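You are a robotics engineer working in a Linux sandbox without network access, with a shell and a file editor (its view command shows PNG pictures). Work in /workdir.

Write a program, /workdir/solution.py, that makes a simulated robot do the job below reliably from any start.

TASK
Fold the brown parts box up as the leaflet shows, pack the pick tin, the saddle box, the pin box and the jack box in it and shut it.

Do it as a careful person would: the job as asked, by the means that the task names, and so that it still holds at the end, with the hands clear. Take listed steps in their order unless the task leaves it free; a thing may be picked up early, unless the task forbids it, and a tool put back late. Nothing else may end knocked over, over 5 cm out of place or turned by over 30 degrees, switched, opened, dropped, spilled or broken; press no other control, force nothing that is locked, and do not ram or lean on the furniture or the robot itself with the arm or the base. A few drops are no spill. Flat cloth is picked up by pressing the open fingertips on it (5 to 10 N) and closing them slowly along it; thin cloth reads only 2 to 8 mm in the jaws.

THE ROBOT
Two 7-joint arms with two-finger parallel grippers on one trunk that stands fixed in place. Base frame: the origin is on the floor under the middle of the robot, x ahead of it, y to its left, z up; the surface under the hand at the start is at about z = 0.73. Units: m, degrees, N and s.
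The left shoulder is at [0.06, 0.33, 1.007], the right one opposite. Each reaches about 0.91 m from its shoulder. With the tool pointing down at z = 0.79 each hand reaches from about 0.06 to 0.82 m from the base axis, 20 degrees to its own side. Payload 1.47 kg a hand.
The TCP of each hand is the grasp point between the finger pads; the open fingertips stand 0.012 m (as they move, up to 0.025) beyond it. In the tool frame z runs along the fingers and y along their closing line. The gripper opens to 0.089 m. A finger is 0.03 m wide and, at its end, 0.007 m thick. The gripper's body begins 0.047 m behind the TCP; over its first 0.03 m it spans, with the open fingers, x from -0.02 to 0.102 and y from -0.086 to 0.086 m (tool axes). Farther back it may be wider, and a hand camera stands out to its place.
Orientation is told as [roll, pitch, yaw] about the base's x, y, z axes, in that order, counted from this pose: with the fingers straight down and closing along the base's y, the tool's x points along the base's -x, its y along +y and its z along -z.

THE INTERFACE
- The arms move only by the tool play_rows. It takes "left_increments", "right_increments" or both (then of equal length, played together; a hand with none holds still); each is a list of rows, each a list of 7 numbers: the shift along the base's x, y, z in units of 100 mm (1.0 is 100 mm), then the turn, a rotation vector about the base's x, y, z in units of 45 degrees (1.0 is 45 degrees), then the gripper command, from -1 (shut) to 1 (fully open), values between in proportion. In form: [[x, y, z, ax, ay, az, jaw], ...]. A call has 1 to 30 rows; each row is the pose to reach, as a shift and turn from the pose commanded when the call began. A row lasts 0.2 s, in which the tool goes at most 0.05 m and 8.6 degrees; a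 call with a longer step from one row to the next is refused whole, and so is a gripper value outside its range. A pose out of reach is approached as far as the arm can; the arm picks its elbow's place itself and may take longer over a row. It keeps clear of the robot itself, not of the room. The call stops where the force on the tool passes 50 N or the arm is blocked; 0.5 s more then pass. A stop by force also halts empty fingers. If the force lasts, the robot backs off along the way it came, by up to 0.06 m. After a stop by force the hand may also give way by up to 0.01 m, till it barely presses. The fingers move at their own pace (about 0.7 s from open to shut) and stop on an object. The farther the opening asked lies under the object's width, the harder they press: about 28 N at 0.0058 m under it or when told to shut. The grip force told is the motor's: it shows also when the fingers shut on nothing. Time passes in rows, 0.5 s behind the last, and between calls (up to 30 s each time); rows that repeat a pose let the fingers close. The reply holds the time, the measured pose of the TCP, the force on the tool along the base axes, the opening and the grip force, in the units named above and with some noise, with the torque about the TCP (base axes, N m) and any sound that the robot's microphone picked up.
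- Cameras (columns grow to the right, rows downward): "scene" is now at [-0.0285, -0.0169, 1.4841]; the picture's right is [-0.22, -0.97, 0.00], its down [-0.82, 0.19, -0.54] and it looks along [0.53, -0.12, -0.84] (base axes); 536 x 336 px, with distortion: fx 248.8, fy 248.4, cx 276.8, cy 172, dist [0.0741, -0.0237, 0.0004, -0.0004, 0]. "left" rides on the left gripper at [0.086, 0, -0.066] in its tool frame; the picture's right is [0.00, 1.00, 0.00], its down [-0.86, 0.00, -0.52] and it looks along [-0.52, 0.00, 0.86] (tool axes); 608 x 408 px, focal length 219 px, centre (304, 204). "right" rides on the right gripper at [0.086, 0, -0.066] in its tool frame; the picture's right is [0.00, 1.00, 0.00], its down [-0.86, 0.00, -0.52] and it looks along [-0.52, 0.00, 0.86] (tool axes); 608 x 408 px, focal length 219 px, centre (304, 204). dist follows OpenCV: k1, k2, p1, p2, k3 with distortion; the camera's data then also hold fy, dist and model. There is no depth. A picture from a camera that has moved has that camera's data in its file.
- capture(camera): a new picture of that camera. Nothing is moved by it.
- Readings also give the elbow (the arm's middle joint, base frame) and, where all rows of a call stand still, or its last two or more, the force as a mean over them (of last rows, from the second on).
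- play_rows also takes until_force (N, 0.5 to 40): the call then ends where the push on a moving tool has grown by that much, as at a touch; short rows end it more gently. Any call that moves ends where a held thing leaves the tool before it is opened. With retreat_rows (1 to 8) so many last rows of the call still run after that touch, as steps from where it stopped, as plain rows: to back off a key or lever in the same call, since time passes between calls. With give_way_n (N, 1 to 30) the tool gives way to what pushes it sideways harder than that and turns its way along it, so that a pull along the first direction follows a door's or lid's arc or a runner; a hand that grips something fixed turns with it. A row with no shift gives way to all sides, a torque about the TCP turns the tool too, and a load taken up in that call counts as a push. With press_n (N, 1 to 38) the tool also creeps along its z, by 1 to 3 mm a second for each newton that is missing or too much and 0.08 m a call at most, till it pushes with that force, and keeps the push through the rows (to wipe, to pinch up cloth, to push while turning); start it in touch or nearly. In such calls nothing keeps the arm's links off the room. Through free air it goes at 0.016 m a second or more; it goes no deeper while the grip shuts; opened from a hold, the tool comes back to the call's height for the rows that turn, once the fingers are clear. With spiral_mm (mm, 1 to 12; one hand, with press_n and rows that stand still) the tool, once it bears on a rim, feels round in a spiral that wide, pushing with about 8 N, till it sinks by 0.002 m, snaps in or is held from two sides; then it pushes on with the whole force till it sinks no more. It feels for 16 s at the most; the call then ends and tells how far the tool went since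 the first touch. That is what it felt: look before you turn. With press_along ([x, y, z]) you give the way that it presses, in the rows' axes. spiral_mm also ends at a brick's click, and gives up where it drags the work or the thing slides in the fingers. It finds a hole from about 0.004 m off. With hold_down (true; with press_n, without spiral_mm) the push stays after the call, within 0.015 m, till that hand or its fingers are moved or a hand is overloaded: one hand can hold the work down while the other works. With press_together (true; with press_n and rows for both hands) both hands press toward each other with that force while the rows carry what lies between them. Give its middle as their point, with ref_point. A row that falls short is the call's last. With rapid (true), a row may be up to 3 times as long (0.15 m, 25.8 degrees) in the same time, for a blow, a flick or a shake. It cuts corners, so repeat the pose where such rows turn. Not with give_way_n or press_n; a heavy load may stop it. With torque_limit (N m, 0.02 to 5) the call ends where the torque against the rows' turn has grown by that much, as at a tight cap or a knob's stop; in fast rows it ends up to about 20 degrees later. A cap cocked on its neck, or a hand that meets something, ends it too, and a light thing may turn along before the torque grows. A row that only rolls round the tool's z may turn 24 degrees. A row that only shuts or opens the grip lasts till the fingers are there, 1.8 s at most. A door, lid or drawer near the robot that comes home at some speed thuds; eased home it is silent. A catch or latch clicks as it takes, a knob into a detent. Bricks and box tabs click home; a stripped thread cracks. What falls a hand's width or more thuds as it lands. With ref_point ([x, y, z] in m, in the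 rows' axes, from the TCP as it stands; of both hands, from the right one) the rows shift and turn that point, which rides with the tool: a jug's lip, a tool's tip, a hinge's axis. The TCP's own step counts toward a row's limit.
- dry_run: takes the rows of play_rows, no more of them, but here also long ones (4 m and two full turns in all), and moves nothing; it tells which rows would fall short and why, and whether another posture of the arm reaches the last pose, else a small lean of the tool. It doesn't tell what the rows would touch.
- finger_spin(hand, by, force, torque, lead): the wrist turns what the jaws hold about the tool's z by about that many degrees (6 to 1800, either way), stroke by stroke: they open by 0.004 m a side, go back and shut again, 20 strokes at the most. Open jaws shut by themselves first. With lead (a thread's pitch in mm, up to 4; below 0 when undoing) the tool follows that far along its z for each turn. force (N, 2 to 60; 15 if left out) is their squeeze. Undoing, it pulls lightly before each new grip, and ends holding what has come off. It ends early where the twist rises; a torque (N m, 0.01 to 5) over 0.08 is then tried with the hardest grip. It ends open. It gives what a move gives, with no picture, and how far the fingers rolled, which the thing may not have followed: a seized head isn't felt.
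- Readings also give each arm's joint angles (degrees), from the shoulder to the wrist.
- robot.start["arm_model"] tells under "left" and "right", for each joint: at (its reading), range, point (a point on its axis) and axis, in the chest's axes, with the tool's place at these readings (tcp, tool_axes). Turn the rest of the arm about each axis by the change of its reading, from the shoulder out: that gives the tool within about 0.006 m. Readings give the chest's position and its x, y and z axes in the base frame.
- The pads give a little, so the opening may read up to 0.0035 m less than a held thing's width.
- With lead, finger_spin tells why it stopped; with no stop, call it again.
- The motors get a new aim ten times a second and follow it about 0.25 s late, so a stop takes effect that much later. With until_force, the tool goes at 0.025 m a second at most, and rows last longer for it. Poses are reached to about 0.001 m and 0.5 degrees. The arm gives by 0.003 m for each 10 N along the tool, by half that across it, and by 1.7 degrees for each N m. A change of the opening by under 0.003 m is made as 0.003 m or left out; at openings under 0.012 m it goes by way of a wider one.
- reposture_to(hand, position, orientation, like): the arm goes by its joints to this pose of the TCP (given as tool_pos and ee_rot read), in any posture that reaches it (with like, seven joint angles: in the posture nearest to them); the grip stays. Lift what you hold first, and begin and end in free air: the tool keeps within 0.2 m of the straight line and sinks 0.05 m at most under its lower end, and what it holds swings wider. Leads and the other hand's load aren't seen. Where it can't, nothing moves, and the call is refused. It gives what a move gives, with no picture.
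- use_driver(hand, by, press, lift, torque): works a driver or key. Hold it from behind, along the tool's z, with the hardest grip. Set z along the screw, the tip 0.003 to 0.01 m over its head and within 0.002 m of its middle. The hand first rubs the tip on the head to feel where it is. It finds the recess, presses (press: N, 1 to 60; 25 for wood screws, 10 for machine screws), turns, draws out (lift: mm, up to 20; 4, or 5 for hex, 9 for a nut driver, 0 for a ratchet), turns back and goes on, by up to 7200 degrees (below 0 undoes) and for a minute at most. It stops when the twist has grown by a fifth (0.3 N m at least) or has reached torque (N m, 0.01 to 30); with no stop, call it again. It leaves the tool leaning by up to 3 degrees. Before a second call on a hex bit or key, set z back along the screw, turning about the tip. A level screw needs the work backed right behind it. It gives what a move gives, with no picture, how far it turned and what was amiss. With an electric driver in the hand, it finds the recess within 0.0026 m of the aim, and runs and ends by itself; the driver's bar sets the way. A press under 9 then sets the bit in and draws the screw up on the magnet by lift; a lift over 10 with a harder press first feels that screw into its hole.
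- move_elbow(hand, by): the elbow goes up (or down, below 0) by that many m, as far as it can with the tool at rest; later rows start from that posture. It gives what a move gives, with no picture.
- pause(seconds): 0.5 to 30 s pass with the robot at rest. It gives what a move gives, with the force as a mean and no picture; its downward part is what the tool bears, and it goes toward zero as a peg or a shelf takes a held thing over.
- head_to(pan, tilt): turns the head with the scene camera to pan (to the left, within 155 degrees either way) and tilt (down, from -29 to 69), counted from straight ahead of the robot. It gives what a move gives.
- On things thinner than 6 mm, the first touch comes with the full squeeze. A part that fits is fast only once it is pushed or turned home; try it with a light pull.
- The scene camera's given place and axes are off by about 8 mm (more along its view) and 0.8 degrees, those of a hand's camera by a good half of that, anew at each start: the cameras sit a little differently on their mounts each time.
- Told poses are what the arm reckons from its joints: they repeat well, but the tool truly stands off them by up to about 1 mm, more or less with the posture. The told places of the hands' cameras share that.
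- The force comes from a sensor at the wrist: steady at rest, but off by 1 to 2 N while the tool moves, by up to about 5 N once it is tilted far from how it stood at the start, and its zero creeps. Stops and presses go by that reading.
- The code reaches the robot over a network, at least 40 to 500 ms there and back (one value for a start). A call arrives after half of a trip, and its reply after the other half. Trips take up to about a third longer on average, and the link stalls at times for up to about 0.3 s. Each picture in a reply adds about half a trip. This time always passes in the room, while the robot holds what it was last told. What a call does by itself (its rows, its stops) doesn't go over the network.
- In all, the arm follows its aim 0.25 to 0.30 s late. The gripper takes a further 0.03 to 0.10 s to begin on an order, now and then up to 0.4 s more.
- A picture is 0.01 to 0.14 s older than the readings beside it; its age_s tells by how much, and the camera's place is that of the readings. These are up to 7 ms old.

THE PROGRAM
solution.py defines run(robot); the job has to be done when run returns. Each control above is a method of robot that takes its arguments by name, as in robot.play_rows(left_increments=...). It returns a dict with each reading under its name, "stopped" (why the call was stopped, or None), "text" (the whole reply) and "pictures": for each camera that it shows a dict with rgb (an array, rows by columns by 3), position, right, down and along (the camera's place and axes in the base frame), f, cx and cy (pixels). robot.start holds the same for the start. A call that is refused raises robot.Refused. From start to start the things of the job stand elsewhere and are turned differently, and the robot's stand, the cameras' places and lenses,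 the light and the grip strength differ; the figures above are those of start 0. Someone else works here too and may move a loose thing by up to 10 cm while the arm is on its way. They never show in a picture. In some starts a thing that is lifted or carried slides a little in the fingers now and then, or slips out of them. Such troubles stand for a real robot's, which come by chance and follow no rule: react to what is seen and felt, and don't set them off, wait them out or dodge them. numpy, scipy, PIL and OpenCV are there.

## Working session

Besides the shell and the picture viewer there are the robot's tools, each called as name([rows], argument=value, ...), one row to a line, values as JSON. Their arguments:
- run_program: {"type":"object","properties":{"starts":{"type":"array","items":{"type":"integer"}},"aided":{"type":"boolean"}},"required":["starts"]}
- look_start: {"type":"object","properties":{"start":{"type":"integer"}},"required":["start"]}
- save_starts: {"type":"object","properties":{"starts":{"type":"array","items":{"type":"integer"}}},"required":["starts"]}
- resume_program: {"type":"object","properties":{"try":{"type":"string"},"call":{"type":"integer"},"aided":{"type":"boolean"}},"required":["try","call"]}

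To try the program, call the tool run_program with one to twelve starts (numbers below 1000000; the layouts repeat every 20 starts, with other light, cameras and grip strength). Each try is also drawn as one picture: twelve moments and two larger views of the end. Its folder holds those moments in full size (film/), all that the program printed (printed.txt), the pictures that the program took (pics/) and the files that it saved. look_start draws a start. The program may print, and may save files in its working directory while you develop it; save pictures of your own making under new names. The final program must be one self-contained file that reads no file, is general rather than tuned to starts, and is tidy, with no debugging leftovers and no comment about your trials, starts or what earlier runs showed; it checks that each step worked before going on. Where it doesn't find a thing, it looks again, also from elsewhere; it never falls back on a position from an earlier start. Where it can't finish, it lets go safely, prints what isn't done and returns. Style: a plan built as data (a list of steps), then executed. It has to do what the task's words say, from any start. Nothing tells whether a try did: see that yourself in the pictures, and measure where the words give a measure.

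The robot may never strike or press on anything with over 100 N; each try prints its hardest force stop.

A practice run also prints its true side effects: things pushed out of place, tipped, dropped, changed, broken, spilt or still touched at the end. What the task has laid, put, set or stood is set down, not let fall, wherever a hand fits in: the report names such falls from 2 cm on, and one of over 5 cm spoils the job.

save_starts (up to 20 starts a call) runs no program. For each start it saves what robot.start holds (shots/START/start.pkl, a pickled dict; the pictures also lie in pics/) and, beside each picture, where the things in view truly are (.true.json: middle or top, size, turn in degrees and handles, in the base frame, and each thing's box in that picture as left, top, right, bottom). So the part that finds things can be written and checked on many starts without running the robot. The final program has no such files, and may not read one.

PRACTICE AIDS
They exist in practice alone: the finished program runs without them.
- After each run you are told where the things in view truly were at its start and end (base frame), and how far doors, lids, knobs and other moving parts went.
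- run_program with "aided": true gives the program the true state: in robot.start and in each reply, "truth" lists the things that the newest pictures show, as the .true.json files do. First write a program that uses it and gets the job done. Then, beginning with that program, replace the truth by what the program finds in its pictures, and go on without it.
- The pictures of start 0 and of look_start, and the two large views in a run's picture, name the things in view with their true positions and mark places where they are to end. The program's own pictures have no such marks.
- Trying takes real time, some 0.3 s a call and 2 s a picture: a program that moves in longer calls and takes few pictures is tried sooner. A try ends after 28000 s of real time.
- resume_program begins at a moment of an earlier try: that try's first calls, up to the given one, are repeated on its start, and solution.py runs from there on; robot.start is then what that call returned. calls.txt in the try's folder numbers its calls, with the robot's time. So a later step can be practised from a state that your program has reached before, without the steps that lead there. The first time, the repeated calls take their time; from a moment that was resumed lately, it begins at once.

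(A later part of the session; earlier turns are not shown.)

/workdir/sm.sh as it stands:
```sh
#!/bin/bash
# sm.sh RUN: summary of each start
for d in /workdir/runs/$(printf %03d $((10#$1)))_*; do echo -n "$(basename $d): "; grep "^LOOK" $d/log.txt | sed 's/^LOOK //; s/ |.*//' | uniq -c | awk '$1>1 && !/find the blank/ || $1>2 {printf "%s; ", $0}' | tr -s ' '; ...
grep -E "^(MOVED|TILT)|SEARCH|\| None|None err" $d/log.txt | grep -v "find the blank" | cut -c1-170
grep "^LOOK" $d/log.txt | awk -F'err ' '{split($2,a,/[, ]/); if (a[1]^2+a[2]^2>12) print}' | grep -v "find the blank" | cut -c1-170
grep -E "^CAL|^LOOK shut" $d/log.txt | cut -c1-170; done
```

run_program(starts=[42,50,54,48,58,49,39,44], aided=true)

```text
start 42: the program ran to its end; ended at 991 s after 539 calls; force stops 0; side effects: none; picture: runs/087_start42/film.png
truly, at the start (base frame, m): brown parts box middle [0.51, 0.143, 0.732], turned 163.0 degrees; pick tin middle [0.446, -0.224, 0.738], turned -94.0 degrees; brown parts box inside top [0.51, 0.142, 0.733], turned 163.0 degrees; saddle box middle [0.641, -0.04, 0.738], turned -161.0 degrees; pin box middle [0.634, -0.183, 0.738], turned 136.0 degrees; jack box middle [0.531, -0.339, 0.739], turned -15.0 degrees; brown parts box right back ear middle [0.377, 0.087, 0.732], turned to -0.0 degrees (shut 90.0, open 0.0); brown parts box right side middle [0.404, 0.176, 0.732], turned to -0.0 degrees (shut 90.0, open 0.0); brown parts box lid flap middle [0.432, -0.111, 0.731], turned to -0.0 degrees (shut 90.0, open 0.0); brown parts box right lid wing middle [0.36, -0.004, 0.731], turned to 0.0 degrees (shut 90.0, open 0.0); brown parts box back wall middle [0.483, 0.054, 0.732], turned to -0.1 degrees (shut 90.0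, open 0.0); brown parts box right front ear middle [0.432, 0.267, 0.732], turned to -0.0 degrees (shut 90.0, open 0.0); thumb nut middle [0.608, -0.572, 0.896], turned -90.0 degrees; brown parts box lid middle [0.457, -0.031, 0.731], turned to 0.1 degrees (shut 90.0, open 0.0); brown parts box front wall middle [0.538, 0.233, 0.732], turned to -0.0 degrees (shut 90.0, open 0.0); brown parts box left lid wing middle [0.552, -0.063, 0.731], turned to 0.0 degrees (shut 90.0, open 0.0)
truly, at the end (base frame, m): brown parts box wall top middle [0.449, -0.099, 0.781], turned to 78.9 degrees (shut 90.0, open 0.0); folded teal t-shirt middle [0.633, 0.533, 0.761], turned -89.0 degrees; brown parts box front wall middle [0.449, -0.103, 0.756], turned to 89.5 degrees (shut 90.0, open 0.0); brown parts box inner wall middle [0.449, -0.096, 0.758], turned to 100.1 degrees (shut 90.0, open 0.0); brown parts box lid flap middle [0.449, -0.091, 0.759], turned to 86.7 degrees (shut 90.0, open 0.0); folded teal t-shirt middle [0.636, 0.537, 0.74], turned -91.0 degrees; slide stand middle [0.393, 0.55, 0.759], turned -90.0 degrees; thumb nut middle [0.608, -0.572, 0.896], turned -90.0 degrees; brown parts box lid middle [0.449, -0.026, 0.78], turned to 93.0 degrees (shut 90.0, open 0.0); brown parts box right lid wing middle [0.532, -0.03, 0.762], turned to 87.8 degrees (shut 90.0, open 0.0); brown parts box right side middle [0.536, -0.034, 0.756], turned to 89.4 degrees (shut 90.0, open 0.0); thumb nut middle [0.664, -0.572, 0.896], turned -90.0 degrees; brown parts box left lid wing middle [0.368, -0.029, 0.762], turned to 92.5 degrees (shut 90.0, open 0.0); brown parts box left side middle [0.363, -0.033, 0.756], turned to 89.3 degrees (shut 90.0, open 0.0); brass slide middle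 [0.509, 0.695, 0.76], turned -90.0 degrees; guitar slide middle [0.566, 0.695, 0.76], turned -90.0 degrees
truly, parts that move: brown parts box right back ear turns from 90 (shut) to 0 (open) degrees: -0 at the start, -27.8 to 148.6 on the way, 89.4 at the end; brown parts box right side turns from 90 (shut) to 0 (open) degrees: -0 at the start, -0 to 148.3 on the way, 89.4 at the end; brown parts box lid flap turns from 90 (shut) to 0 (open) degrees: -0 at the start, -0 to 107.3 on the way, 86.7 at the end; brown parts box right lid wing turns from 90 (shut) to 0 (open) degrees: 0 at the start, 0 to 148.3 on the way, 87.8 at the end; brown parts box back wall turns from 90 (shut) to 0 (open) degrees: -0.1 at the start, -0.1 to 90.7 on the way, 87.4 at the end; brown parts box right front ear turns from 90 (shut) to 0 (open) degrees: -0 at the start, -27.8 to 135.2 on the way, 89.6 at the end; brown parts box lid turns from 90 (shut) to 0 (open) degrees: 0.1 at the start, -0.6 to 93 on the way, 93 at the end; brown parts box front wall turns from 90 (shut) to 0 (open) degrees: -0 at the start, -0 to 90.5 on the way, 89.5 at the end
raise the first side: the card is not between the fingers
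The box is folded, packed and shut.
sim 991 calls 539

start 50: the program ran to its end; ended at 930 s after 510 calls; force stops 0; side effects: none; picture: runs/087_start50/film.png
truly, at the start (base frame, m): brown parts box middle [0.527, 0.101, 0.732], turned -30.0 degrees; pick tin middle [0.631, -0.115, 0.738], turned 94.0 degrees; brown parts box inside top [0.528, 0.103, 0.733], turned -30.0 degrees; saddle box middle [0.694, -0.202, 0.738], turned -174.0 degrees; pin box middle [0.559, -0.152, 0.738], turned 62.0 degrees; jack box middle [0.761, -0.03, 0.739], turned 43.0 degrees; brown parts box left side middle [0.431, 0.157, 0.732], turned to -0.0 degrees (shut 90.0, open 0.0); brown parts box left back ear middle [0.478, 0.238, 0.732], turned to -0.0 degrees (shut 90.0, open 0.0); brown parts box back wall middle [0.574, 0.182, 0.732], turned to -0.1 degrees (shut 90.0, open 0.0); brown parts box left front ear middle [0.383, 0.075, 0.732], turned to -0.0 degrees (shut 90.0, open 0.0); brown parts box left lid wing middle [0.534, 0.312, 0.731], turned to 0.0 degrees (shut 90.0, open 0.0); brown parts box front wall middle [0.48, 0.02, 0.732], turned to -0.0 degrees (shut 90.0, open 0.0); brown parts box lid middle [0.619, 0.259, 0.731], turned to 0.1 degrees (shut 90.0, open 0.0); thumb nut middle [0.658, -0.572, 0.896], turned -90.0 degrees; brown parts box wall top middle [0.466, -0.004, 0.732], turned to 0.0 degrees (shut 90.0, open 0.0); brown parts box right side middle [0.623, 0.045, 0.732], turned to -0.0 degrees (shut 90.0, open 0.0)
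truly, at the end (base frame, m): brown parts box wall top middle [0.496, -0.102, 0.781], turned to 80.6 degrees (shut 90.0, open 0.0); brown parts box front wall middle [0.496, -0.106, 0.756], turned to 89.5 degrees (shut 90.0, open 0.0); folded teal t-shirt middle [0.683, 0.533, 0.761], turned -89.0 degrees; brown parts box inner wall middle [0.496, -0.099, 0.757], turned to 98.4 degrees (shut 90.0, open 0.0); brown parts box lid flap middle [0.496, -0.094, 0.759], turned to 86.6 degrees (shut 90.0, open 0.0); folded teal t-shirt middle [0.686, 0.537, 0.74], turned -91.0 degrees; thumb nut middle [0.658, -0.572, 0.896], turned -90.0 degrees; slide stand middle [0.443, 0.55, 0.759], turned -90.0 degrees; brown parts box lid middle [0.496, -0.029, 0.78], turned to 93.1 degrees (shut 90.0, open 0.0); brown parts box right lid wing middle [0.579, -0.032, 0.761], turned to 87.8 degrees (shut 90.0, open 0.0); brown parts box right side middle [0.583, -0.036, 0.756], turned to 89.3 degrees (shut 90.0, open 0.0); thumb nut middle [0.714, -0.572, 0.896], turned -90.0 degrees; brown parts box left side middle [0.409, -0.037, 0.756], turned to 89.6 degrees (shut 90.0, open 0.0); brass slide middle [0.559, 0.695, 0.76], turned -90.0 degrees; guitar slide middle [0.616, 0.695, 0.76], turned -90.0 degrees; brown parts box back wall middle [0.496, 0.034, 0.756], turned to 87.4 degrees (shut 90.0, open 0.0)
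truly, parts that move: brown parts box left side turns from 90 (shut) to 0 (open) degrees: -0 at the start, -0 to 148.3 on the way, 89.6 at the end; brown parts box left back ear turns from 90 (shut) to 0 (open) degrees: -0 at the start, -27.9 to 149.7 on the way, 89.4 at the end; brown parts box back wall turns from 90 (shut) to 0 (open) degrees: -0.1 at the start, -0.1 to 90.6 on the way, 87.4 at the end; brown parts box left front ear turns from 90 (shut) to 0 (open) degrees: -0 at the start, -27.8 to 139.5 on the way, 89.6 at the end; brown parts box left lid wing turns from 90 (shut) to 0 (open) degrees: 0 at the start, 0 to 149 on the way, 87.8 at the end; brown parts box front wall turns from 90 (shut) to 0 (open) degrees: -0 at the start, -0 to 90.5 on the way, 89.5 at the end; brown parts box lid turns from 90 (shut) to 0 (open) degrees: 0.1 at the start, -0.7 to 93.1 on the way, 93.1 at the end; brown parts box wall top turns from 90 (shut) to 0 (open) degrees: 0 at the start, 0 to 91.2 on the way, 80.6 at the end
pack the jack box: stopped in row 13 (right hand): the held thing left the tool; the commanded pose is now the measured one
The box is folded, packed and shut.
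sim 930 calls 510

start 54: the program ran to its end; ended at 973 s after 501 calls; force stops 0; side effects: none; picture: runs/087_start54/film.png
truly, at the start (base frame, m): brown parts box middle [0.522, 0.193, 0.732], turned -54.0 degrees; pick tin middle [0.665, -0.071, 0.738], turned 171.0 degrees; brown parts box inside top [0.523, 0.194, 0.733], turned -54.0 degrees; saddle box middle [0.433, -0.071, 0.738], turned 131.0 degrees; pin box middle [0.636, -0.162, 0.738], turned -171.0 degrees; jack box middle [0.531, -0.032, 0.739], turned 72.0 degrees; brown parts box left front ear middle [0.379, 0.227, 0.732], turned to -0.0 degrees (shut 90.0, open 0.0); brown parts box left side middle [0.456, 0.283, 0.732], turned to -0.0 degrees (shut 90.0, open 0.0); brown parts box front wall middle [0.446, 0.138, 0.732], turned to -0.0 degrees (shut 90.0, open 0.0); brown parts box wall top middle [0.423, 0.121, 0.732], turned to 0.0 degrees (shut 90.0, open 0.0); brown parts box inner wall middle [0.401, 0.105, 0.732], turned to 0.0 degrees (shut 90.0, open 0.0); brown parts box left back ear middle [0.531, 0.338, 0.732], turned to -0.0 degrees (shut 90.0, open 0.0); brown parts box back wall middle [0.597, 0.249, 0.732], turned to -0.1 degrees (shut 90.0, open 0.0); brown parts box right front ear middle [0.511, 0.048, 0.732], turned to -0.0 degrees (shut 90.0, open 0.0); brown parts box right side middle [0.587, 0.104, 0.732], turned to -0.0 degrees (shut 90.0, open 0.0); brown parts box left lid wing middle [0.612, 0.384, 0.731], turned to 0.0 degrees (shut 90.0, open 0.0)
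truly, at the end (base frame, m): thumb nut middle [0.608, -0.522, 0.896], turned -90.0 degrees; brown parts box wall top middle [0.449, -0.1, 0.781], turned to 81.3 degrees (shut 90.0, open 0.0); brown parts box front wall middle [0.449, -0.104, 0.756], turned to 89.5 degrees (shut 90.0, open 0.0); thumb nut middle [0.664, -0.522, 0.896], turned -90.0 degrees; brown parts box inner wall middle [0.449, -0.096, 0.757], turned to 97.8 degrees (shut 90.0, open 0.0); brown parts box lid flap middle [0.449, -0.092, 0.759], turned to 87.4 degrees (shut 90.0, open 0.0); folded teal t-shirt middle [0.633, 0.583, 0.761], turned -89.0 degrees; brown parts box lid middle [0.449, -0.028, 0.78], turned to 92.4 degrees (shut 90.0, open 0.0); brown parts box right lid wing middle [0.532, -0.03, 0.761], turned to 87.8 degrees (shut 90.0, open 0.0); brown parts box right side middle [0.536, -0.034, 0.756], turned to 89.3 degrees (shut 90.0, open 0.0); folded teal t-shirt middle [0.636, 0.587, 0.74], turned -91.0 degrees; slide stand middle [0.393, 0.6, 0.759], turned -90.0 degrees; brown parts box left lid wing middle [0.366, -0.031, 0.761], turned to 87.8 degrees (shut 90.0, open 0.0); brown parts box left side middle [0.362, -0.035, 0.756], turned to 89.7 degrees (shut 90.0, open 0.0); valve middle [0.636, -0.598, 0.833], turned -90.0 degrees; valve cage middle [0.636, -0.61, 0.855], turned -90.0 degrees
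truly, parts that move: brown parts box left front ear turns from 90 (shut) to 0 (open) degrees: -0 at the start, -29 to 137.3 on the way, 89.6 at the end; brown parts box left side turns from 90 (shut) to 0 (open) degrees: -0 at the start, -0 to 148.8 on the way, 89.7 at the end; brown parts box front wall turns from 90 (shut) to 0 (open) degrees: -0 at the start, -0 to 90.5 on the way, 89.5 at the end; brown parts box wall top turns from 90 (shut) to 0 (open) degrees: 0 at the start, 0 to 93 on the way, 81.3 at the end; brown parts box inner wall turns from 90 (shut) to 0 (open) degrees: 0 at the start, -2.4 to 109.4 on the way, 97.8 at the end; brown parts box left back ear turns from 90 (shut) to 0 (open) degrees: -0 at the start, -29.5 to 149.7 on the way, 89.5 at the end; brown parts box back wall turns from 90 (shut) to 0 (open) degrees: -0.1 at the start, -0.1 to 90.6 on the way, 88.1 at the end; brown parts box right front ear turns from 90 (shut) to 0 (open) degrees: -0 at the start, -28.7 to 136.5 on the way, 89.6 at the end
set the pick tin aside: the pick tin is not in the fingers
The box is folded, packed and shut.
sim 972 calls 501

start 48: the program ran to its end; ended at 1104 s after 502 calls; force stops 1, the hardest at 50 N; side effects: none; picture: runs/087_start48/film.png
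truly, at the start (base frame, m): brown parts box middle [0.365, 0.145, 0.732], turned -45.0 degrees; pick tin middle [0.482, -0.04, 0.738], turned 28.0 degrees; brown parts box inside top [0.367, 0.146, 0.733], turned -45.0 degrees; saddle box middle [0.579, -0.193, 0.738], turned -82.0 degrees; pin box middle [0.569, 0.005, 0.738], turned 90.0 degrees; jack box middle [0.352, -0.156, 0.739], turned -95.0 degrees; brown parts box back wall middle [0.432, 0.211, 0.732], turned to -0.1 degrees (shut 90.0, open 0.0); brown parts box right back ear middle [0.51, 0.132, 0.732], turned to -0.0 degrees (shut 90.0, open 0.0); brown parts box right side middle [0.444, 0.066, 0.732], turned to -0.0 degrees (shut 90.0, open 0.0); brown parts box lid middle [0.495, 0.273, 0.731], turned to 0.1 degrees (shut 90.0, open 0.0); brown parts box left back ear middle [0.354, 0.289, 0.732], turned to -0.0 degrees (shut 90.0, open 0.0); brown parts box right lid wing middle [0.568, 0.204, 0.731], turned to 0.0 degrees (shut 90.0, open 0.0); brown parts box left side middle [0.287, 0.224, 0.732], turned to -0.0 degrees (shut 90.0, open 0.0); brown parts box front wall middle [0.299, 0.079, 0.732], turned to -0.0 degrees (shut 90.0, open 0.0); brown parts box right front ear middle [0.376, -0.001, 0.732], turned to -0.0 degrees (shut 90.0, open 0.0); brown parts box left lid wing middle [0.426, 0.347, 0.731], turned to 0.0 degrees (shut 90.0, open 0.0)
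truly, at the end (base frame, m): thumb nut middle [0.508, -0.472, 0.896], turned -90.0 degrees; thumb nut middle [0.564, -0.472, 0.896], turned -90.0 degrees; brown parts box wall top middle [0.442, -0.099, 0.781], turned to 78.8 degrees (shut 90.0, open 0.0); brown parts box front wall middle [0.442, -0.103, 0.756], turned to 89.5 degrees (shut 90.0, open 0.0); brown parts box inner wall middle [0.443, -0.096, 0.758], turned to 100.2 degrees (shut 90.0, open 0.0); valve middle [0.536, -0.548, 0.833], turned -90.0 degrees; valve cage middle [0.536, -0.56, 0.855], turned -90.0 degrees; brown parts box lid middle [0.444, -0.026, 0.779], turned to 94.0 degrees (shut 90.0, open 0.0); brown parts box right side middle [0.531, -0.036, 0.756], turned to 89.6 degrees (shut 90.0, open 0.0); brown parts box right lid wing middle [0.527, -0.031, 0.76], turned to 87.8 degrees (shut 90.0, open 0.0); folded teal t-shirt middle [0.533, 0.633, 0.761], turned -89.0 degrees; valve amp middle [0.562, -0.56, 0.814], turned -90.0 degrees; folded teal t-shirt middle [0.536, 0.637, 0.74], turned -91.0 degrees; burnt valve middle [0.536, -0.606, 0.833], turned -90.0 degrees; brown parts box left side middle [0.358, -0.031, 0.756], turned to 89.8 degrees (shut 90.0, open 0.0); thumb nut middle [0.508, -0.648, 0.896], turned -90.0 degrees
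truly, parts that move: brown parts box back wall turns from 90 (shut) to 0 (open) degrees: -0.1 at the start, -0.1 to 90.7 on the way, 87.5 at the end; brown parts box right back ear turns from 90 (shut) to 0 (open) degrees: -0 at the start, -38.1 to 148 on the way, 89.4 at the end; brown parts box right side turns from 90 (shut) to 0 (open) degrees: -0 at the start, -0 to 150.9 on the way, 89.6 at the end; brown parts box lid turns from 90 (shut) to 0 (open) degrees: 0.1 at the start, -0.1 to 94 on the way, 94 at the end; brown parts box left back ear turns from 90 (shut) to 0 (open) degrees: -0 at the start, -35.3 to 149.4 on the way, 89.4 at the end; brown parts box right lid wing turns from 90 (shut) to 0 (open) degrees: 0 at the start, 0 to 148.7 on the way, 87.8 at the end; brown parts box left side turns from 90 (shut) to 0 (open) degrees: -0 at the start, -0 to 150.2 on the way, 89.8 at the end; brown parts box front wall turns from 90 (shut) to 0 (open) degrees: -0 at the start, -0 to 90.5 on the way, 89.5 at the end
raise the first side: stopped in row 4 (left hand): the force on the tool passed its limit at 50 N (the readings are from after the stop); the commanded pose is now the measured one
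The box is folded, packed and shut.
sim 1102 calls 502

start 58: the program ran to its end; ended at 1067 s after 508 calls; force stops 0; side effects: none; picture: runs/087_start58/film.png
truly, at the start (base frame, m): brown parts box middle [0.395, 0.051, 0.732], turned -44.0 degrees; pick tin middle [0.495, -0.27, 0.738], turned 45.0 degrees; brown parts box inside top [0.396, 0.052, 0.733], turned -44.0 degrees; saddle box middle [0.519, -0.178, 0.738], turned 66.0 degrees; pin box middle [0.423, -0.166, 0.738], turned -123.0 degrees; jack box middle [0.625, -0.244, 0.739], turned 25.0 degrees; brown parts box back wall middle [0.46, 0.119, 0.732], turned to -0.1 degrees (shut 90.0, open 0.0); brown parts box left back ear middle [0.379, 0.195, 0.732], turned to -0.0 degrees (shut 90.0, open 0.0); brown parts box lid middle [0.521, 0.182, 0.731], turned to 0.1 degrees (shut 90.0, open 0.0); brown parts box left lid wing middle [0.451, 0.254, 0.731], turned to 0.0 degrees (shut 90.0, open 0.0); brown parts box left side middle [0.315, 0.128, 0.732], turned to -0.0 degrees (shut 90.0, open 0.0); brown parts box right back ear middle [0.539, 0.041, 0.732], turned to -0.0 degrees (shut 90.0, open 0.0); brown parts box right lid wing middle [0.595, 0.115, 0.731], turned to 0.0 degrees (shut 90.0, open 0.0); brown parts box right side middle [0.475, -0.026, 0.732], turned to -0.0 degrees (shut 90.0, open 0.0); brown parts box right front ear middle [0.408, -0.094, 0.732], turned to -0.0 degrees (shut 90.0, open 0.0); brown parts box lid flap middle [0.579, 0.243, 0.731], turned to -0.0 degrees (shut 90.0, open 0.0)
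truly, at the end (base frame, m): folded teal t-shirt middle [0.583, 0.483, 0.761], turned -89.0 degrees; folded teal t-shirt middle [0.586, 0.487, 0.74], turned -91.0 degrees; brown parts box wall top middle [0.45, -0.101, 0.781], turned to 85.0 degrees (shut 90.0, open 0.0); brown parts box front wall middle [0.45, -0.105, 0.756], turned to 89.4 degrees (shut 90.0, open 0.0); brown parts box inner wall middle [0.45, -0.098, 0.757], turned to 94.1 degrees (shut 90.0, open 0.0); brown parts box lid flap middle [0.45, -0.093, 0.758], turned to 86.1 degrees (shut 90.0, open 0.0); slide stand middle [0.343, 0.5, 0.759], turned -90.0 degrees; brown parts box lid middle [0.45, -0.028, 0.779], turned to 93.6 degrees (shut 90.0, open 0.0); brown parts box right side middle [0.536, -0.035, 0.756], turned to 89.4 degrees (shut 90.0, open 0.0); brown parts box right lid wing middle [0.532, -0.031, 0.761], turned to 89.6 degrees (shut 90.0, open 0.0); guitar slide middle [0.516, 0.645, 0.76], turned -90.0 degrees; brass slide middle [0.459, 0.645, 0.76], turned -90.0 degrees; thumb nut middle [0.558, -0.622, 0.896], turned -90.0 degrees; brown parts box left lid wing middle [0.367, -0.031, 0.761], turned to 87.8 degrees (shut 90.0, open 0.0); thumb nut middle [0.614, -0.622, 0.896], turned -90.0 degrees; brown parts box left side middle [0.363, -0.035, 0.756], turned to 89.4 degrees (shut 90.0, open 0.0)
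truly, parts that move: brown parts box back wall turns from 90 (shut) to 0 (open) degrees: -0.1 at the start, -0.1 to 90.6 on the way, 87.6 at the end; brown parts box left back ear turns from 90 (shut) to 0 (open) degrees: -0 at the start, -29.1 to 149.5 on the way, 89.4 at the end; brown parts box lid turns from 90 (shut) to 0 (open) degrees: 0.1 at the start, -0.1 to 93.6 on the way, 93.6 at the end; brown parts box left lid wing turns from 90 (shut) to 0 (open) degrees: 0 at the start, 0 to 149.4 on the way, 87.8 at the end; brown parts box left side turns from 90 (shut) to 0 (open) degrees: -0 at the start, -0 to 148.6 on the way, 89.4 at the end; brown parts box right back ear turns from 90 (shut) to 0 (open) degrees: -0 at the start, -28.9 to 145.9 on the way, 89.4 at the end; brown parts box right lid wing turns from 90 (shut) to 0 (open) degrees: 0 at the start, 0 to 156.9 on the way, 89.6 at the end; brown parts box right side turns from 90 (shut) to 0 (open) degrees: -0 at the start, -0 to 148.6 on the way, 89.4 at the end
pack the jack box: stopped in row 13 (right hand): the held thing left the tool; the commanded pose is now the measured one
The box is folded, packed and shut.
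sim 1066 calls 508

start 49: the program ran to its end; ended at 895 s after 488 calls; force stops 0; side effects: none; picture: runs/087_start49/film.png
truly, at the start (base frame, m): brown parts box middle [0.461, 0.208, 0.732], turned 53.0 degrees; pick tin middle [0.43, -0.11, 0.738], turned -93.0 degrees; brown parts box inside top [0.46, 0.209, 0.733], turned 53.0 degrees; saddle box middle [0.522, -0.253, 0.738], turned -178.0 degrees; pin box middle [0.74, 0.011, 0.738], turned 177.0 degrees; jack box middle [0.548, -0.08, 0.739], turned -140.0 degrees; brown parts box left side middle [0.394, 0.119, 0.732], turned to -0.0 degrees (shut 90.0, open 0.0); brown parts box left front ear middle [0.47, 0.062, 0.732], turned to -0.0 degrees (shut 90.0, open 0.0); brown parts box front wall middle [0.536, 0.151, 0.732], turned to -0.0 degrees (shut 90.0, open 0.0); brown parts box left back ear middle [0.32, 0.175, 0.732], turned to -0.0 degrees (shut 90.0, open 0.0); brown parts box wall top middle [0.558, 0.134, 0.732], turned to 0.0 degrees (shut 90.0, open 0.0); brown parts box back wall middle [0.386, 0.264, 0.732], turned to -0.1 degrees (shut 90.0, open 0.0); brown parts box inner wall middle [0.58, 0.118, 0.732], turned to 0.0 degrees (shut 90.0, open 0.0); brown parts box right side middle [0.528, 0.296, 0.732], turned to -0.0 degrees (shut 90.0, open 0.0); brown parts box right front ear middle [0.604, 0.239, 0.732], turned to -0.0 degrees (shut 90.0, open 0.0); brown parts box right back ear middle [0.453, 0.352, 0.732], turned to -0.0 degrees (shut 90.0, open 0.0)
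truly, at the end (base frame, m): thumb nut middle [0.608, -0.522, 0.896], turned -90.0 degrees; brown parts box wall top middle [0.445, -0.1, 0.781], turned to 80.2 degrees (shut 90.0, open 0.0); brown parts box front wall middle [0.445, -0.104, 0.756], turned to 89.5 degrees (shut 90.0, open 0.0); brown parts box inner wall middle [0.445, -0.096, 0.758], turned to 98.8 degrees (shut 90.0, open 0.0); thumb nut middle [0.664, -0.522, 0.896], turned -90.0 degrees; brown parts box lid flap middle [0.445, -0.093, 0.759], turned to 88.6 degrees (shut 90.0, open 0.0); folded teal t-shirt middle [0.633, 0.583, 0.761], turned -89.0 degrees; brown parts box lid middle [0.447, -0.029, 0.78], turned to 91.4 degrees (shut 90.0, open 0.0); brown parts box right lid wing middle [0.529, -0.033, 0.761], turned to 87.8 degrees (shut 90.0, open 0.0); brown parts box right side middle [0.533, -0.036, 0.756], turned to 89.2 degrees (shut 90.0, open 0.0); folded teal t-shirt middle [0.636, 0.587, 0.74], turned -91.0 degrees; slide stand middle [0.393, 0.6, 0.759], turned -90.0 degrees; brown parts box left lid wing middle [0.364, -0.03, 0.761], turned to 87.8 degrees (shut 90.0, open 0.0); brown parts box left side middle [0.36, -0.033, 0.756], turned to 89.6 degrees (shut 90.0, open 0.0); valve middle [0.636, -0.598, 0.833], turned -90.0 degrees; valve cage middle [0.636, -0.61, 0.855], turned -90.0 degrees
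truly, parts that move: brown parts box left side turns from 90 (shut) to 0 (open) degrees: -0 at the start, -0 to 148.2 on the way, 89.6 at the end; brown parts box left front ear turns from 90 (shut) to 0 (open) degrees: -0 at the start, -27.8 to 140.9 on the way, 89.6 at the end; brown parts box front wall turns from 90 (shut) to 0 (open) degrees: -0 at the start, -0 to 90.5 on the way, 89.5 at the end; brown parts box left back ear turns from 90 (shut) to 0 (open) degrees: -0 at the start, -27.8 to 150.6 on the way, 89.5 at the end; brown parts box wall top turns from 90 (shut) to 0 (open) degrees: 0 at the start, 0 to 91.4 on the way, 80.2 at the end; brown parts box back wall turns from 90 (shut) to 0 (open) degrees: -0.1 at the start, -0.1 to 90.6 on the way, 89.1 at the end; brown parts box inner wall turns from 90 (shut) to 0 (open) degrees: 0 at the start, -2.3 to 110.2 on the way, 98.8 at the end; brown parts box right side turns from 90 (shut) to 0 (open) degrees: -0 at the start, -0 to 148.2 on the way, 89.2 at the end
The box is folded, packed and shut.
sim 894 calls 488

start 39: the program ran to its end; ended at 981 s after 491 calls; force stops 0; side effects: none; picture: runs/087_start39/film.png
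truly, at the start (base frame, m): brown parts box middle [0.453, 0.055, 0.731], turned -105.0 degrees; pick tin middle [0.38, -0.128, 0.738], turned 163.0 degrees; brown parts box inside top [0.455, 0.054, 0.733], turned -105.0 degrees; saddle box middle [0.54, -0.129, 0.738], turned -66.0 degrees; pin box middle [0.674, -0.292, 0.738], turned -61.0 degrees; jack box middle [0.598, -0.248, 0.739], turned 13.0 degrees; brown parts box left side middle [0.481, 0.162, 0.731], turned to -0.0 degrees (shut 90.0, open 0.0); brown parts box left front ear middle [0.389, 0.186, 0.731], turned to -0.0 degrees (shut 90.0, open 0.0); brown parts box front wall middle [0.362, 0.078, 0.731], turned to -0.0 degrees (shut 90.0, open 0.0); thumb nut middle [0.608, -0.572, 0.896], turned -90.0 degrees; brown parts box wall top middle [0.335, 0.085, 0.731], turned to -0.0 degrees (shut 90.0, open 0.0); brown parts box left back ear middle [0.571, 0.138, 0.731], turned to 0.0 degrees (shut 90.0, open 0.0); brown parts box inner wall middle [0.309, 0.092, 0.731], turned to -0.0 degrees (shut 90.0, open 0.0); brown parts box back wall middle [0.544, 0.031, 0.731], turned to -0.0 degrees (shut 90.0, open 0.0); brown parts box right side middle [0.425, -0.053, 0.731], turned to 0.0 degrees (shut 90.0, open 0.0); brown parts box right front ear middle [0.333, -0.029, 0.731], turned to -0.0 degrees (shut 90.0, open 0.0)
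truly, at the end (base frame, m): brown parts box wall top middle [0.452, -0.102, 0.781], turned to 79.5 degrees (shut 90.0, open 0.0); folded teal t-shirt middle [0.633, 0.533, 0.761], turned -89.0 degrees; brown parts box front wall middle [0.452, -0.105, 0.756], turned to 89.5 degrees (shut 90.0, open 0.0); brown parts box inner wall middle [0.452, -0.098, 0.758], turned to 99.5 degrees (shut 90.0, open 0.0); brown parts box lid flap middle [0.452, -0.093, 0.758], turned to 86.0 degrees (shut 90.0, open 0.0); folded teal t-shirt middle [0.636, 0.537, 0.74], turned -91.0 degrees; thumb nut middle [0.608, -0.572, 0.896], turned -90.0 degrees; slide stand middle [0.393, 0.55, 0.759], turned -90.0 degrees; brown parts box lid middle [0.452, -0.029, 0.779], turned to 93.7 degrees (shut 90.0, open 0.0); brown parts box right side middle [0.539, -0.035, 0.756], turned to 89.4 degrees (shut 90.0, open 0.0); brown parts box right lid wing middle [0.534, -0.031, 0.761], turned to 90.1 degrees (shut 90.0, open 0.0); thumb nut middle [0.664, -0.572, 0.896], turned -90.0 degrees; brown parts box left side middle [0.365, -0.036, 0.756], turned to 89.8 degrees (shut 90.0, open 0.0); brass slide middle [0.509, 0.695, 0.76], turned -90.0 degrees; guitar slide middle [0.566, 0.695, 0.76], turned -90.0 degrees; brown parts box back wall middle [0.452, 0.035, 0.756], turned to 87.5 degrees (shut 90.0, open 0.0)
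truly, parts that move: brown parts box left side turns from 90 (shut) to 0 (open) degrees: -0 at the start, -0 to 148.4 on the way, 89.8 at the end; brown parts box left front ear turns from 90 (shut) to 0 (open) degrees: -0 at the start, -27.9 to 138.5 on the way, 89.6 at the end; brown parts box front wall turns from 90 (shut) to 0 (open) degrees: -0 at the start, -0 to 90.5 on the way, 89.5 at the end; brown parts box wall top turns from 90 (shut) to 0 (open) degrees: -0 at the start, -0 to 91.9 on the way, 79.5 at the end; brown parts box left back ear turns from 90 (shut) to 0 (open) degrees: 0 at the start, -28.4 to 149.7 on the way, 89.4 at the end; brown parts box inner wall turns from 90 (shut) to 0 (open) degrees: -0 at the start, -1.8 to 110 on the way, 99.5 at the end; brown parts box back wall turns from 90 (shut) to 0 (open) degrees: -0 at the start, -0 to 90.7 on the way, 87.5 at the end; brown parts box right side turns from 90 (shut) to 0 (open) degrees: 0 at the start, -0.1 to 149 on the way, 89.4 at the end
The box is folded, packed and shut.
sim 980 calls 491

start 44: the program ran to its end; ended at 1151 s after 486 calls; force stops 0; side effects: none; picture: runs/087_start44/film.png
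truly, at the start (base frame, m): brown parts box middle [0.526, 0.233, 0.732], turned -46.0 degrees; pick tin middle [0.672, -0.031, 0.738], turned 162.0 degrees; brown parts box inside top [0.527, 0.235, 0.733], turned -46.0 degrees; saddle box middle [0.774, 0.041, 0.738], turned -88.0 degrees; pin box middle [0.665, 0.05, 0.738], turned 87.0 degrees; jack box middle [0.754, -0.162, 0.739], turned 108.0 degrees; brown parts box left front ear middle [0.38, 0.247, 0.732], turned to -0.0 degrees (shut 90.0, open 0.0); brown parts box front wall middle [0.458, 0.168, 0.732], turned to -0.0 degrees (shut 90.0, open 0.0); brown parts box wall top middle [0.438, 0.149, 0.732], turned to 0.0 degrees (shut 90.0, open 0.0); brown parts box inner wall middle [0.419, 0.13, 0.732], turned to 0.0 degrees (shut 90.0, open 0.0); brown parts box left side middle [0.448, 0.313, 0.732], turned to -0.0 degrees (shut 90.0, open 0.0); thumb nut middle [0.658, -0.472, 0.896], turned -90.0 degrees; brown parts box right front ear middle [0.535, 0.088, 0.732], turned to -0.0 degrees (shut 90.0, open 0.0); brown parts box left back ear middle [0.516, 0.378, 0.732], turned to -0.0 degrees (shut 90.0, open 0.0); brown parts box right side middle [0.603, 0.153, 0.732], turned to -0.0 degrees (shut 90.0, open 0.0); brown parts box back wall middle [0.593, 0.299, 0.732], turned to -0.1 degrees (shut 90.0, open 0.0)
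truly, at the end (base frame, m): thumb nut middle [0.658, -0.472, 0.896], turned -90.0 degrees; brown parts box wall top middle [0.49, -0.1, 0.781], turned to 81.0 degrees (shut 90.0, open 0.0); brown parts box front wall middle [0.49, -0.103, 0.756], turned to 89.5 degrees (shut 90.0, open 0.0); brown parts box inner wall middle [0.49, -0.096, 0.757], turned to 98.1 degrees (shut 90.0, open 0.0); brown parts box lid flap middle [0.49, -0.092, 0.759], turned to 86.4 degrees (shut 90.0, open 0.0); brown parts box lid middle [0.49, -0.027, 0.78], turned to 93.3 degrees (shut 90.0, open 0.0); valve middle [0.686, -0.548, 0.833], turned -90.0 degrees; brown parts box right lid wing middle [0.573, -0.03, 0.761], turned to 87.9 degrees (shut 90.0, open 0.0); brown parts box right side middle [0.577, -0.034, 0.756], turned to 89.8 degrees (shut 90.0, open 0.0); valve cage middle [0.686, -0.56, 0.855], turned -90.0 degrees; folded teal t-shirt middle [0.683, 0.633, 0.761], turned -89.0 degrees; brown parts box left side middle [0.404, -0.034, 0.756], turned to 89.9 degrees (shut 90.0, open 0.0); folded teal t-shirt middle [0.686, 0.637, 0.74], turned -91.0 degrees; slide stand middle [0.443, 0.65, 0.759], turned -90.0 degrees; burnt valve middle [0.686, -0.606, 0.833], turned -90.0 degrees; valve amp middle [0.712, -0.56, 0.814], turned -90.0 degrees
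truly, parts that move: brown parts box left front ear turns from 90 (shut) to 0 (open) degrees: -0 at the start, -27.8 to 138.1 on the way, 89.6 at the end; brown parts box front wall turns from 90 (shut) to 0 (open) degrees: -0 at the start, -0 to 90.5 on the way, 89.5 at the end; brown parts box wall top turns from 90 (shut) to 0 (open) degrees: 0 at the start, 0 to 90.6 on the way, 81 at the end; brown parts box inner wall turns from 90 (shut) to 0 (open) degrees: 0 at the start, -1.8 to 110.1 on the way, 98.1 at the end; brown parts box left side turns from 90 (shut) to 0 (open) degrees: -0 at the start, -0 to 148.3 on the way, 89.9 at the end; brown parts box right front ear turns from 90 (shut) to 0 (open) degrees: -0 at the start, -27.8 to 134.9 on the way, 89.6 at the end; brown parts box left back ear turns from 90 (shut) to 0 (open) degrees: -0 at the start, -27.9 to 150.6 on the way, 89.4 at the end; brown parts box right side turns from 90 (shut) to 0 (open) degrees: -0 at the start, -0 to 148.3 on the way, 89.8 at the end
The box is folded, packed and shut.
sim 1149 calls 486
```

```bash
cd /workdir && cp -r src src_087; ./sm.sh 87 | grep -v -E "^CAL|^LOOK shut" | cut -c1-160; grep -B8 -A3 "limit at" runs/087_start48/log.txt | cut -c1-140; for s in 50 58; do grep -B4 -A12 "left the tool" runs/087_start$s/log.txt | grep -A12 -B4 "pack" | cut -c1-130| head -22; done
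```

```text
087_start39:  2 fold the right lid wing; 
087_start42:  2 raise the first side; 2 fold the left lid wing; 
087_start44: 
087_start48:  2 raise the first side; 
LOOK fold the left lid wing | (522,-11,77) LW=89 FL=40 s0.91 | err -1.9,-3.3,-1.1 
LOOK pack the pin box | (445,-32,-1)  s0.92 | err -2.4,-2.6,-1.1 FW=90+7
087_start49: 
LOOK fold the left lid wing | (570,-11,77) WT=65 LW=90 s0.94 | err -2.3,-3.4,-1.2 LW=85+5
LOOK fold the right lid wing | (569,-11,77) RFE=86 RW=88 s0.96 | err -2.7,-3.4,-1.1 LW=85+5
LOOK pack the pin box | (447,-33,-0) FW=93 s0.93 | err -2.8,-2.1,-0.6 
087_start50:  2 pack the jack box; 
087_start54:  2 set the pick tin aside; 
087_start58:  2 fold the right lid wing; 2 pack the jack box; 
#79 182.8 look/withdraw/go   
     l q=[-25, -5, 2, 122, 20, 72, -30] p=[463.8, 421.4, 972.8] f=[1.0, -0.1, -0.1] o=0.0 
     r q=[8, -8, 10, 128, 25, 57, 5] p=[463.9, -129.8, 972.7] f=[0.2, 0.2, 0.1] o=0.0 
LOOK set the jack box aside | (365,145,-46)  s0.99 | err -0.5,0.1,-1.0 
PART jack box 3 [ 337.  -523.3   90. ] err [-13.    0.7   0. ] true [ 350. -524.]
== raise the first side (after call 82)
#87 194.8 raise_side/hold/approach/go   
     l q=[-15, 0, 48, 159, 58, 14, 86] p=[362.5, 152.4, 773.1] f=[0.8, -0.5, 0.2] o=0.0 
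#89 196.8 raise_side/hold  stopped in row 4 (left hand): the force on the tool passed its limit at 50 N (the readings are from after the sto
     l q=[-15, 4, 48, 158, 59, 10, 84] p=[361.9, 152.5, 761.7] f=[0.9, -0.3, 1.0] o=6.0 
     r q=[8, -8, 10, 128, 25, 57, 5] p=[463.5, -129.6, 972.6] f=[0.1, 0.4, 0.4] o=0.0 {'stops so far': '1, the hardest at 50 N'}
#90 199.7 let_go   
#465 852.0 pack/pick_up ['until_force']  
     r q=[6, 33, -8, 110, 8, 37, -7] p=[610.0, -345.5, 753.4] f=[0.2, -0.2, 0.1] o=68.0 
#466 853.3 pack/pick_up   
     r q=[6, 33, -9, 109, 7, 39, -6] p=[609.4, -346.6, 757.2] f=[0.4, -0.4, -0.4] o=54.0 
#467 856.6 pack/go  stopped in row 13 (right hand): the held thing left the tool; the commanded pose is now the measured one 
     r q=[44, 14, -20, 136, 9, 32, 106] p=[459.0, -155.5, 782.0] f=[0.2, -0.2, -0.1] o=45.2 
#468 858.2 let_go   
     r q=[45, 6, -21, 135, 4, 40, 110] p=[459.0, -156.2, 832.1] f=[0.3, -0.3, 0.0] o=45.2 
#469 861.8 look/withdraw/go   
     l q=[-15, 10, 2, 105, 20, 71, -21] p=[564.5, 373.7, 972.9] f=[0.0, -0.4, 0.0] o=0.0 
     r q=[29, 9, -33, 108, 26, 68, -15] p=[565.4, -282.3, 973.1] f=[0.6, 0.3, 0.0] o=0.0 
#470 863.4 look/straighten ['hand', 'position', 'orientation', 'like']  
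     r q=[-3, 7, 0, 109, 22, 66, -12] p=[564.7, -282.2, 972.5] f=[0.5, 0.0, -0.4] o=0.0 
LOOK pack the jack box | (496,-34,1)  s0.92 | err -1.1,-1.4,0.8 FW=90+6
#474 871.3 pack/pick_up/go   
     r q=[14, 11, 4, 132, -1, 37, 85] p=[490.7, -195.5, 811.3] f=[0.3, 0.1, -0.1] o=73.6 
PART jack box 1 [ 490.3 -194.1   20. ] err [0.3 0.9 0. ] true [ 490. -195.]
#462 977.2 pack/pick_up ['until_force']  
     r q=[-12, 6, -21, 154, 6, 21, 51] p=[349.3, -523.6, 753.8] f=[0.5, -0.5, 0.6] o=67.5 
#463 978.6 pack/pick_up   
     r q=[-11, 5, -22, 154, 4, 21, 53] p=[349.7, -522.7, 757.9] f=[0.3, -0.5, 0.0] o=54.0 
#464 982.0 pack/go  stopped in row 13 (right hand): the held thing left the tool; the commanded pose is now the measured one 
     r q=[17, 7, 9, 144, -2, 29, 118] p=[414.1, -153.0, 781.7] f=[0.4, -0.9, 0.5] o=45.9 
#465 983.8 let_go   
     r q=[17, -1, 10, 143, 0, 38, 116] p=[414.5, -152.7, 831.9] f=[0.7, -0.7, 0.4] o=45.9 
#466 987.8 look/withdraw/go   
     l q=[-25, 2, 11, 115, 20, 70, -22] p=[519.8, 375.1, 972.8] f=[-0.4, 0.1, 0.3] o=0.0 
     r q=[13, -2, -16, 119, 21, 65, -12] p=[519.5, -281.0, 973.3] f=[0.5, -0.1, 0.4] o=0.0 
#467 989.2 look/straighten ['hand', 'position', 'orientation', 'like']  
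     r q=[13, -1, -16, 119, 22, 65, -13] p=[519.5, -281.0, 973.2] f=[0.7, 0.1, 0.3] o=0.0 
LOOK pack the jack box | (451,-33,1)  s0.94 | err 0.6,-0.6,0.9 FW=89+8 WT=84-24
#471 997.4 pack/pick_up/go   
     r q=[11, -5, 4, 152, 1, 33, 103] p=[401.8, -240.5, 810.7] f=[0.4, -0.5, 0.2] o=74.5 
PART jack box 1 [ 400.4 -238.1    1. ] err [0.4 1.9 0. ] true [ 400. -240.]
```

```bash
cd /workdir && for d in runs/08[67]_*; do echo -n "$(basename $d): "; awk '/^==/{s=$2" "$3} /HEARD/{print s": "$0}' $d/log.txt | sed -E "s/ +HEARD \['heard: //; s/'\] play_rows//" | tr '\n' ';' | cut -c1-200; echo; done; sed -n '/^== roll the inner/,/^== fold the back wall/p' runs/087_start48/log.txt | grep -E "^ +T |HEARD|^#|^==" | cut -c1-110 | tail -18
```

```text
086_start22: press the:click, click;

086_start24: press the:click, click;

086_start26: press the:click, click;

086_start28: roll the:click, click;

086_start29: roll the:click, click;

086_start30: roll the:click, click;

086_start34: roll the:click, click;

086_start35: press the:click, click;

086_start36: roll the:click, click;

086_start37: roll the:click, click;

086_start38: roll the:click, click;

086_start45: roll the:click, click;

087_start39: roll the:click, click;

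087_start42: press the:click, click;

087_start44: roll the:click, click;

087_start48: roll the:click, click;

087_start49: roll the:click, click;

087_start50: press the:click, click;

087_start54: roll the:click, click;

087_start58: roll the:click, click;

     T WT=78 IW=103 [443, 25, 732, -1.0, 0]
#270 607.2 roll_inner_wall   
     T WT=71 IW=107 [443, 25, 731, -2.0, 0]
#271 609.6 roll_inner_wall   
     T WT=78 IW=102 [443, 25, 732, -2.0, 0]
#272 612.2 roll_inner_wall   
     T WT=71 IW=108 [443, 25, 731, -2.0, 0]
#273 614.9 roll_inner_wall   
     HEARD ['heard: click, click'] play_rows
     T WT=79 IW=101 [443, 25, 733, -2.0, 1]
#274 616.6 roll_inner_wall   
#275 618.9 roll_inner_wall/release   
#276 620.5 look/withdraw   
#277 624.6 look/withdraw/go   
#278 626.1 look/straighten ['hand', 'position', 'orientation', 'like']  
#279 628.0 look/straighten ['hand', 'position', 'orientation', 'like']  
== press the tabs home (after call 282)
== fold the back wall up (after call 282)
```

```bash
cd /workdir && python3 - <<'EOF'
import pickle
R=pickle.load(open('runs/087_start48/rec.pkl','rb'))
T={}
for t in R[-1]['truth']: T.update(t)
for k in ('wall top','inner wall','brown parts box'): print(k,T.get(k))
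EOF
for s in 48 42 58; do sed -n '/^== make sure/,/^== pack the pick/p' runs/087_start$s/log.txt | grep -E -A1 "press_tabs_home  |^ +T " | cut -c1-120; done; grep "^== make sure" runs/087_start48/log.txt; grep -n -i -E "tab|creep|crease" NOTES* notes* 2>/dev/null | head
```

```text
wall top {'name': 'brown parts box wall top', 'centre': [0.442, -0.099, 0.781], 'moves': 'turns', 'axis': [-1.0, 0.03, 0.0], 'pivot': [0.442, -0.103, 0.78], 'now': 78.8, 'shut_open': [90.0, 0.0]}
inner wall {'name': 'brown parts box inner wall', 'centre': [0.443, -0.096, 0.758], 'handles': [[0.443, -0.095, 0.742]], 'moves': 'turns', 'axis': [-1.0, 0.03, 0.0], 'pivot': [0.443, -0.096, 0.782], 'now': 100.2, 'shut_open': [90.0, 0.0]}
brown parts box {'name': 'brown parts box', 'centre': [0.444, -0.033, 0.731], 'size': [0.173, 0.138, 0.003], 'yaw': -2.0, 'tilt': 0, 'foot_top_z': [0.73, 0.733]}
#404 907.3 press_tabs_home   
     r q=[5, 14, 27, 131, -10, 37, 41] p=[446.1, -89.7, 807.0] f=[-4.4, -0.3, 15.1] o=0.0 {'stops so far': '1, the harde
#438 830.1 press_tabs_home   
     r q=[21, 13, 10, 131, -3, 37, 34] p=[449.5, -90.3, 806.7] f=[-2.6, -0.1, 14.0] o=0.0 
#404 872.0 press_tabs_home   
     r q=[18, 13, 13, 130, -5, 37, 34] p=[452.9, -91.2, 806.8] f=[-3.4, -1.0, 13.3] o=0.0 
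     T WT=84 IW=95 [451, -31, 731, 0.0, 0]
#405 873.4 look/withdraw   
== make sure of the tabs (after call 401)
NOTES.md:2:Leaflet steps: 1 flat, 2 side walls up, 3 four ears in, 4 front wall up, 5 inner wall rolled in (tabs in slots), 6 back wall up, 7 lid wings+flap folded, 8 lid shut (wings+flap inside).
NOTES.md:4: wall top pivot y=-118.1, inner wall pivot y=-125, lid pivot y=118 (z1.0), flap pivot y=246, wings pivot x=+-82; card 3mm; table z=0.73
NOTES.md:8: inner wall x+-83 to y=-172, tabs to -175 (x 32..66); slots y -60..-64, x 31..67; lid x+-83; wings to x=123 (curve (83,123)-(123,170), straight to (123,222), to (83,238)); flap to y=287, x+-78 -> +-68
NOTES.md:12:Joint7 limit: yaw (rot('z',yaw)@DOWN) range approx left -35..315, right -315..35 at table centre. Falling short => reply key '<hand> hand out of reach, approached as far as the arm can' (stopped is None!).
NOTES.md:14:Touch: tip model gives table at z=.730 (+0..0.6mm). Stiffness ~2.3N/mm along tool. Collision tip: 4mm thick per finger, 45deg chamfer outside (4,0)->(13,9) => outer face rides over card edge; narrow side (tool x +-15) sharp corner.
NOTES.md:15:mu finger-card ~0.47, card-table ~0.4, finger-table ~0.55. Turning blank by pressing on base does NOT work (translation marginal).
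NOTES.md:18:Side crease ~3-4N at edge (0.19Nm @18deg). Friction lift needs ~15N preload (11mm) w/ holder 30N; slips ~18deg; leaves 5deg set -> 2nd pass with inner pad as 45deg ramp.
NOTES.md:19:WORKING side lift (run 016): holder shut fingers on base centre, lean 25 away, press_n=30 hold_down press_along down; lifter open gap50 lean5, TOUCH TABLE first, slide to edge (until_force 4),
NOTES.md:21:Crease set ~0.58*theta-7.5 (33->11, 89->45,110->56,130->68, 142->87). Grip overbend limit ~146deg (linkage hits base).
NOTES.md:28:until_force touches are unreliable -> use plain position presses (table: cmd z=-2, read z0; edge: cmd w-9; holder cmd 11mm deep ~24N). Sides limited to ~140deg (set 70-75), pressing flat useless.
```

```bash
cd /workdir; sed -n '/^== crease the wall top/,/^== raise the front/p' runs/087_start48/log.txt | grep -E -A2 "^#.*(crease_wall_top |pinch|pause)" | grep -v "^--" | tail -16 | cut -c1-130
```

```text
#229 515.7 crease_wall_top   
     r q=[-22, 24, 43, 139, 65, 22, -44] p=[441.9, -103.6, 757.5] f=[-0.5, 4.1, 1.2] o=10.0 {'stops so far': '1, the hardest at 50
     T FW=13 WT=28 IW=7 [447, 24, 731, 0.0, 0]
#230 517.0 crease_wall_top/pinch   
     r q=[-20, 24, 42, 139, 64, 21, -42] p=[442.0, -104.1, 757.1] f=[-1.2, 8.1, 4.7] o=7.1 {'stops so far': '1, the hardest at 50 
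     T FW=10 WT=39 IW=4 [447, 24, 731, 0.0, 0]
#231 520.4 crease_wall_top   
     r q=[36, 21, -1, 127, -13, 38, 46] p=[442.6, -90.4, 759.6] f=[-1.5, -3.7, 6.1] o=3.6 {'stops so far': '1, the hardest at 50 N
     T FW=3 WT=91 IW=6 [447, 23, 731, 0.0, 0]
#232 525.3 crease_wall_top/pause ['seconds']  
     l q=[16, 20, 18, 134, 30, 18, 92] p=[446.4, 47.9, 760.6] f=[-0.2, 0.8, 24.8] o=0.0 
     r q=[36, 21, -1, 127, -13, 38, 46] p=[442.6, -90.3, 759.7] f=[-0.5, -3.3, 5.7] o=3.6 {'stops so far': '1, the hardest at 50 N
#233 528.3 crease_wall_top   
     r q=[-14, 21, 38, 140, 55, 18, -30] p=[442.3, -107.2, 757.0] f=[-0.1, -3.1, 1.3] o=3.2 {'stops so far': '1, the hardest at 50
     T WT=56 IW=1 [447, 24, 731, -1.0, 0]
```

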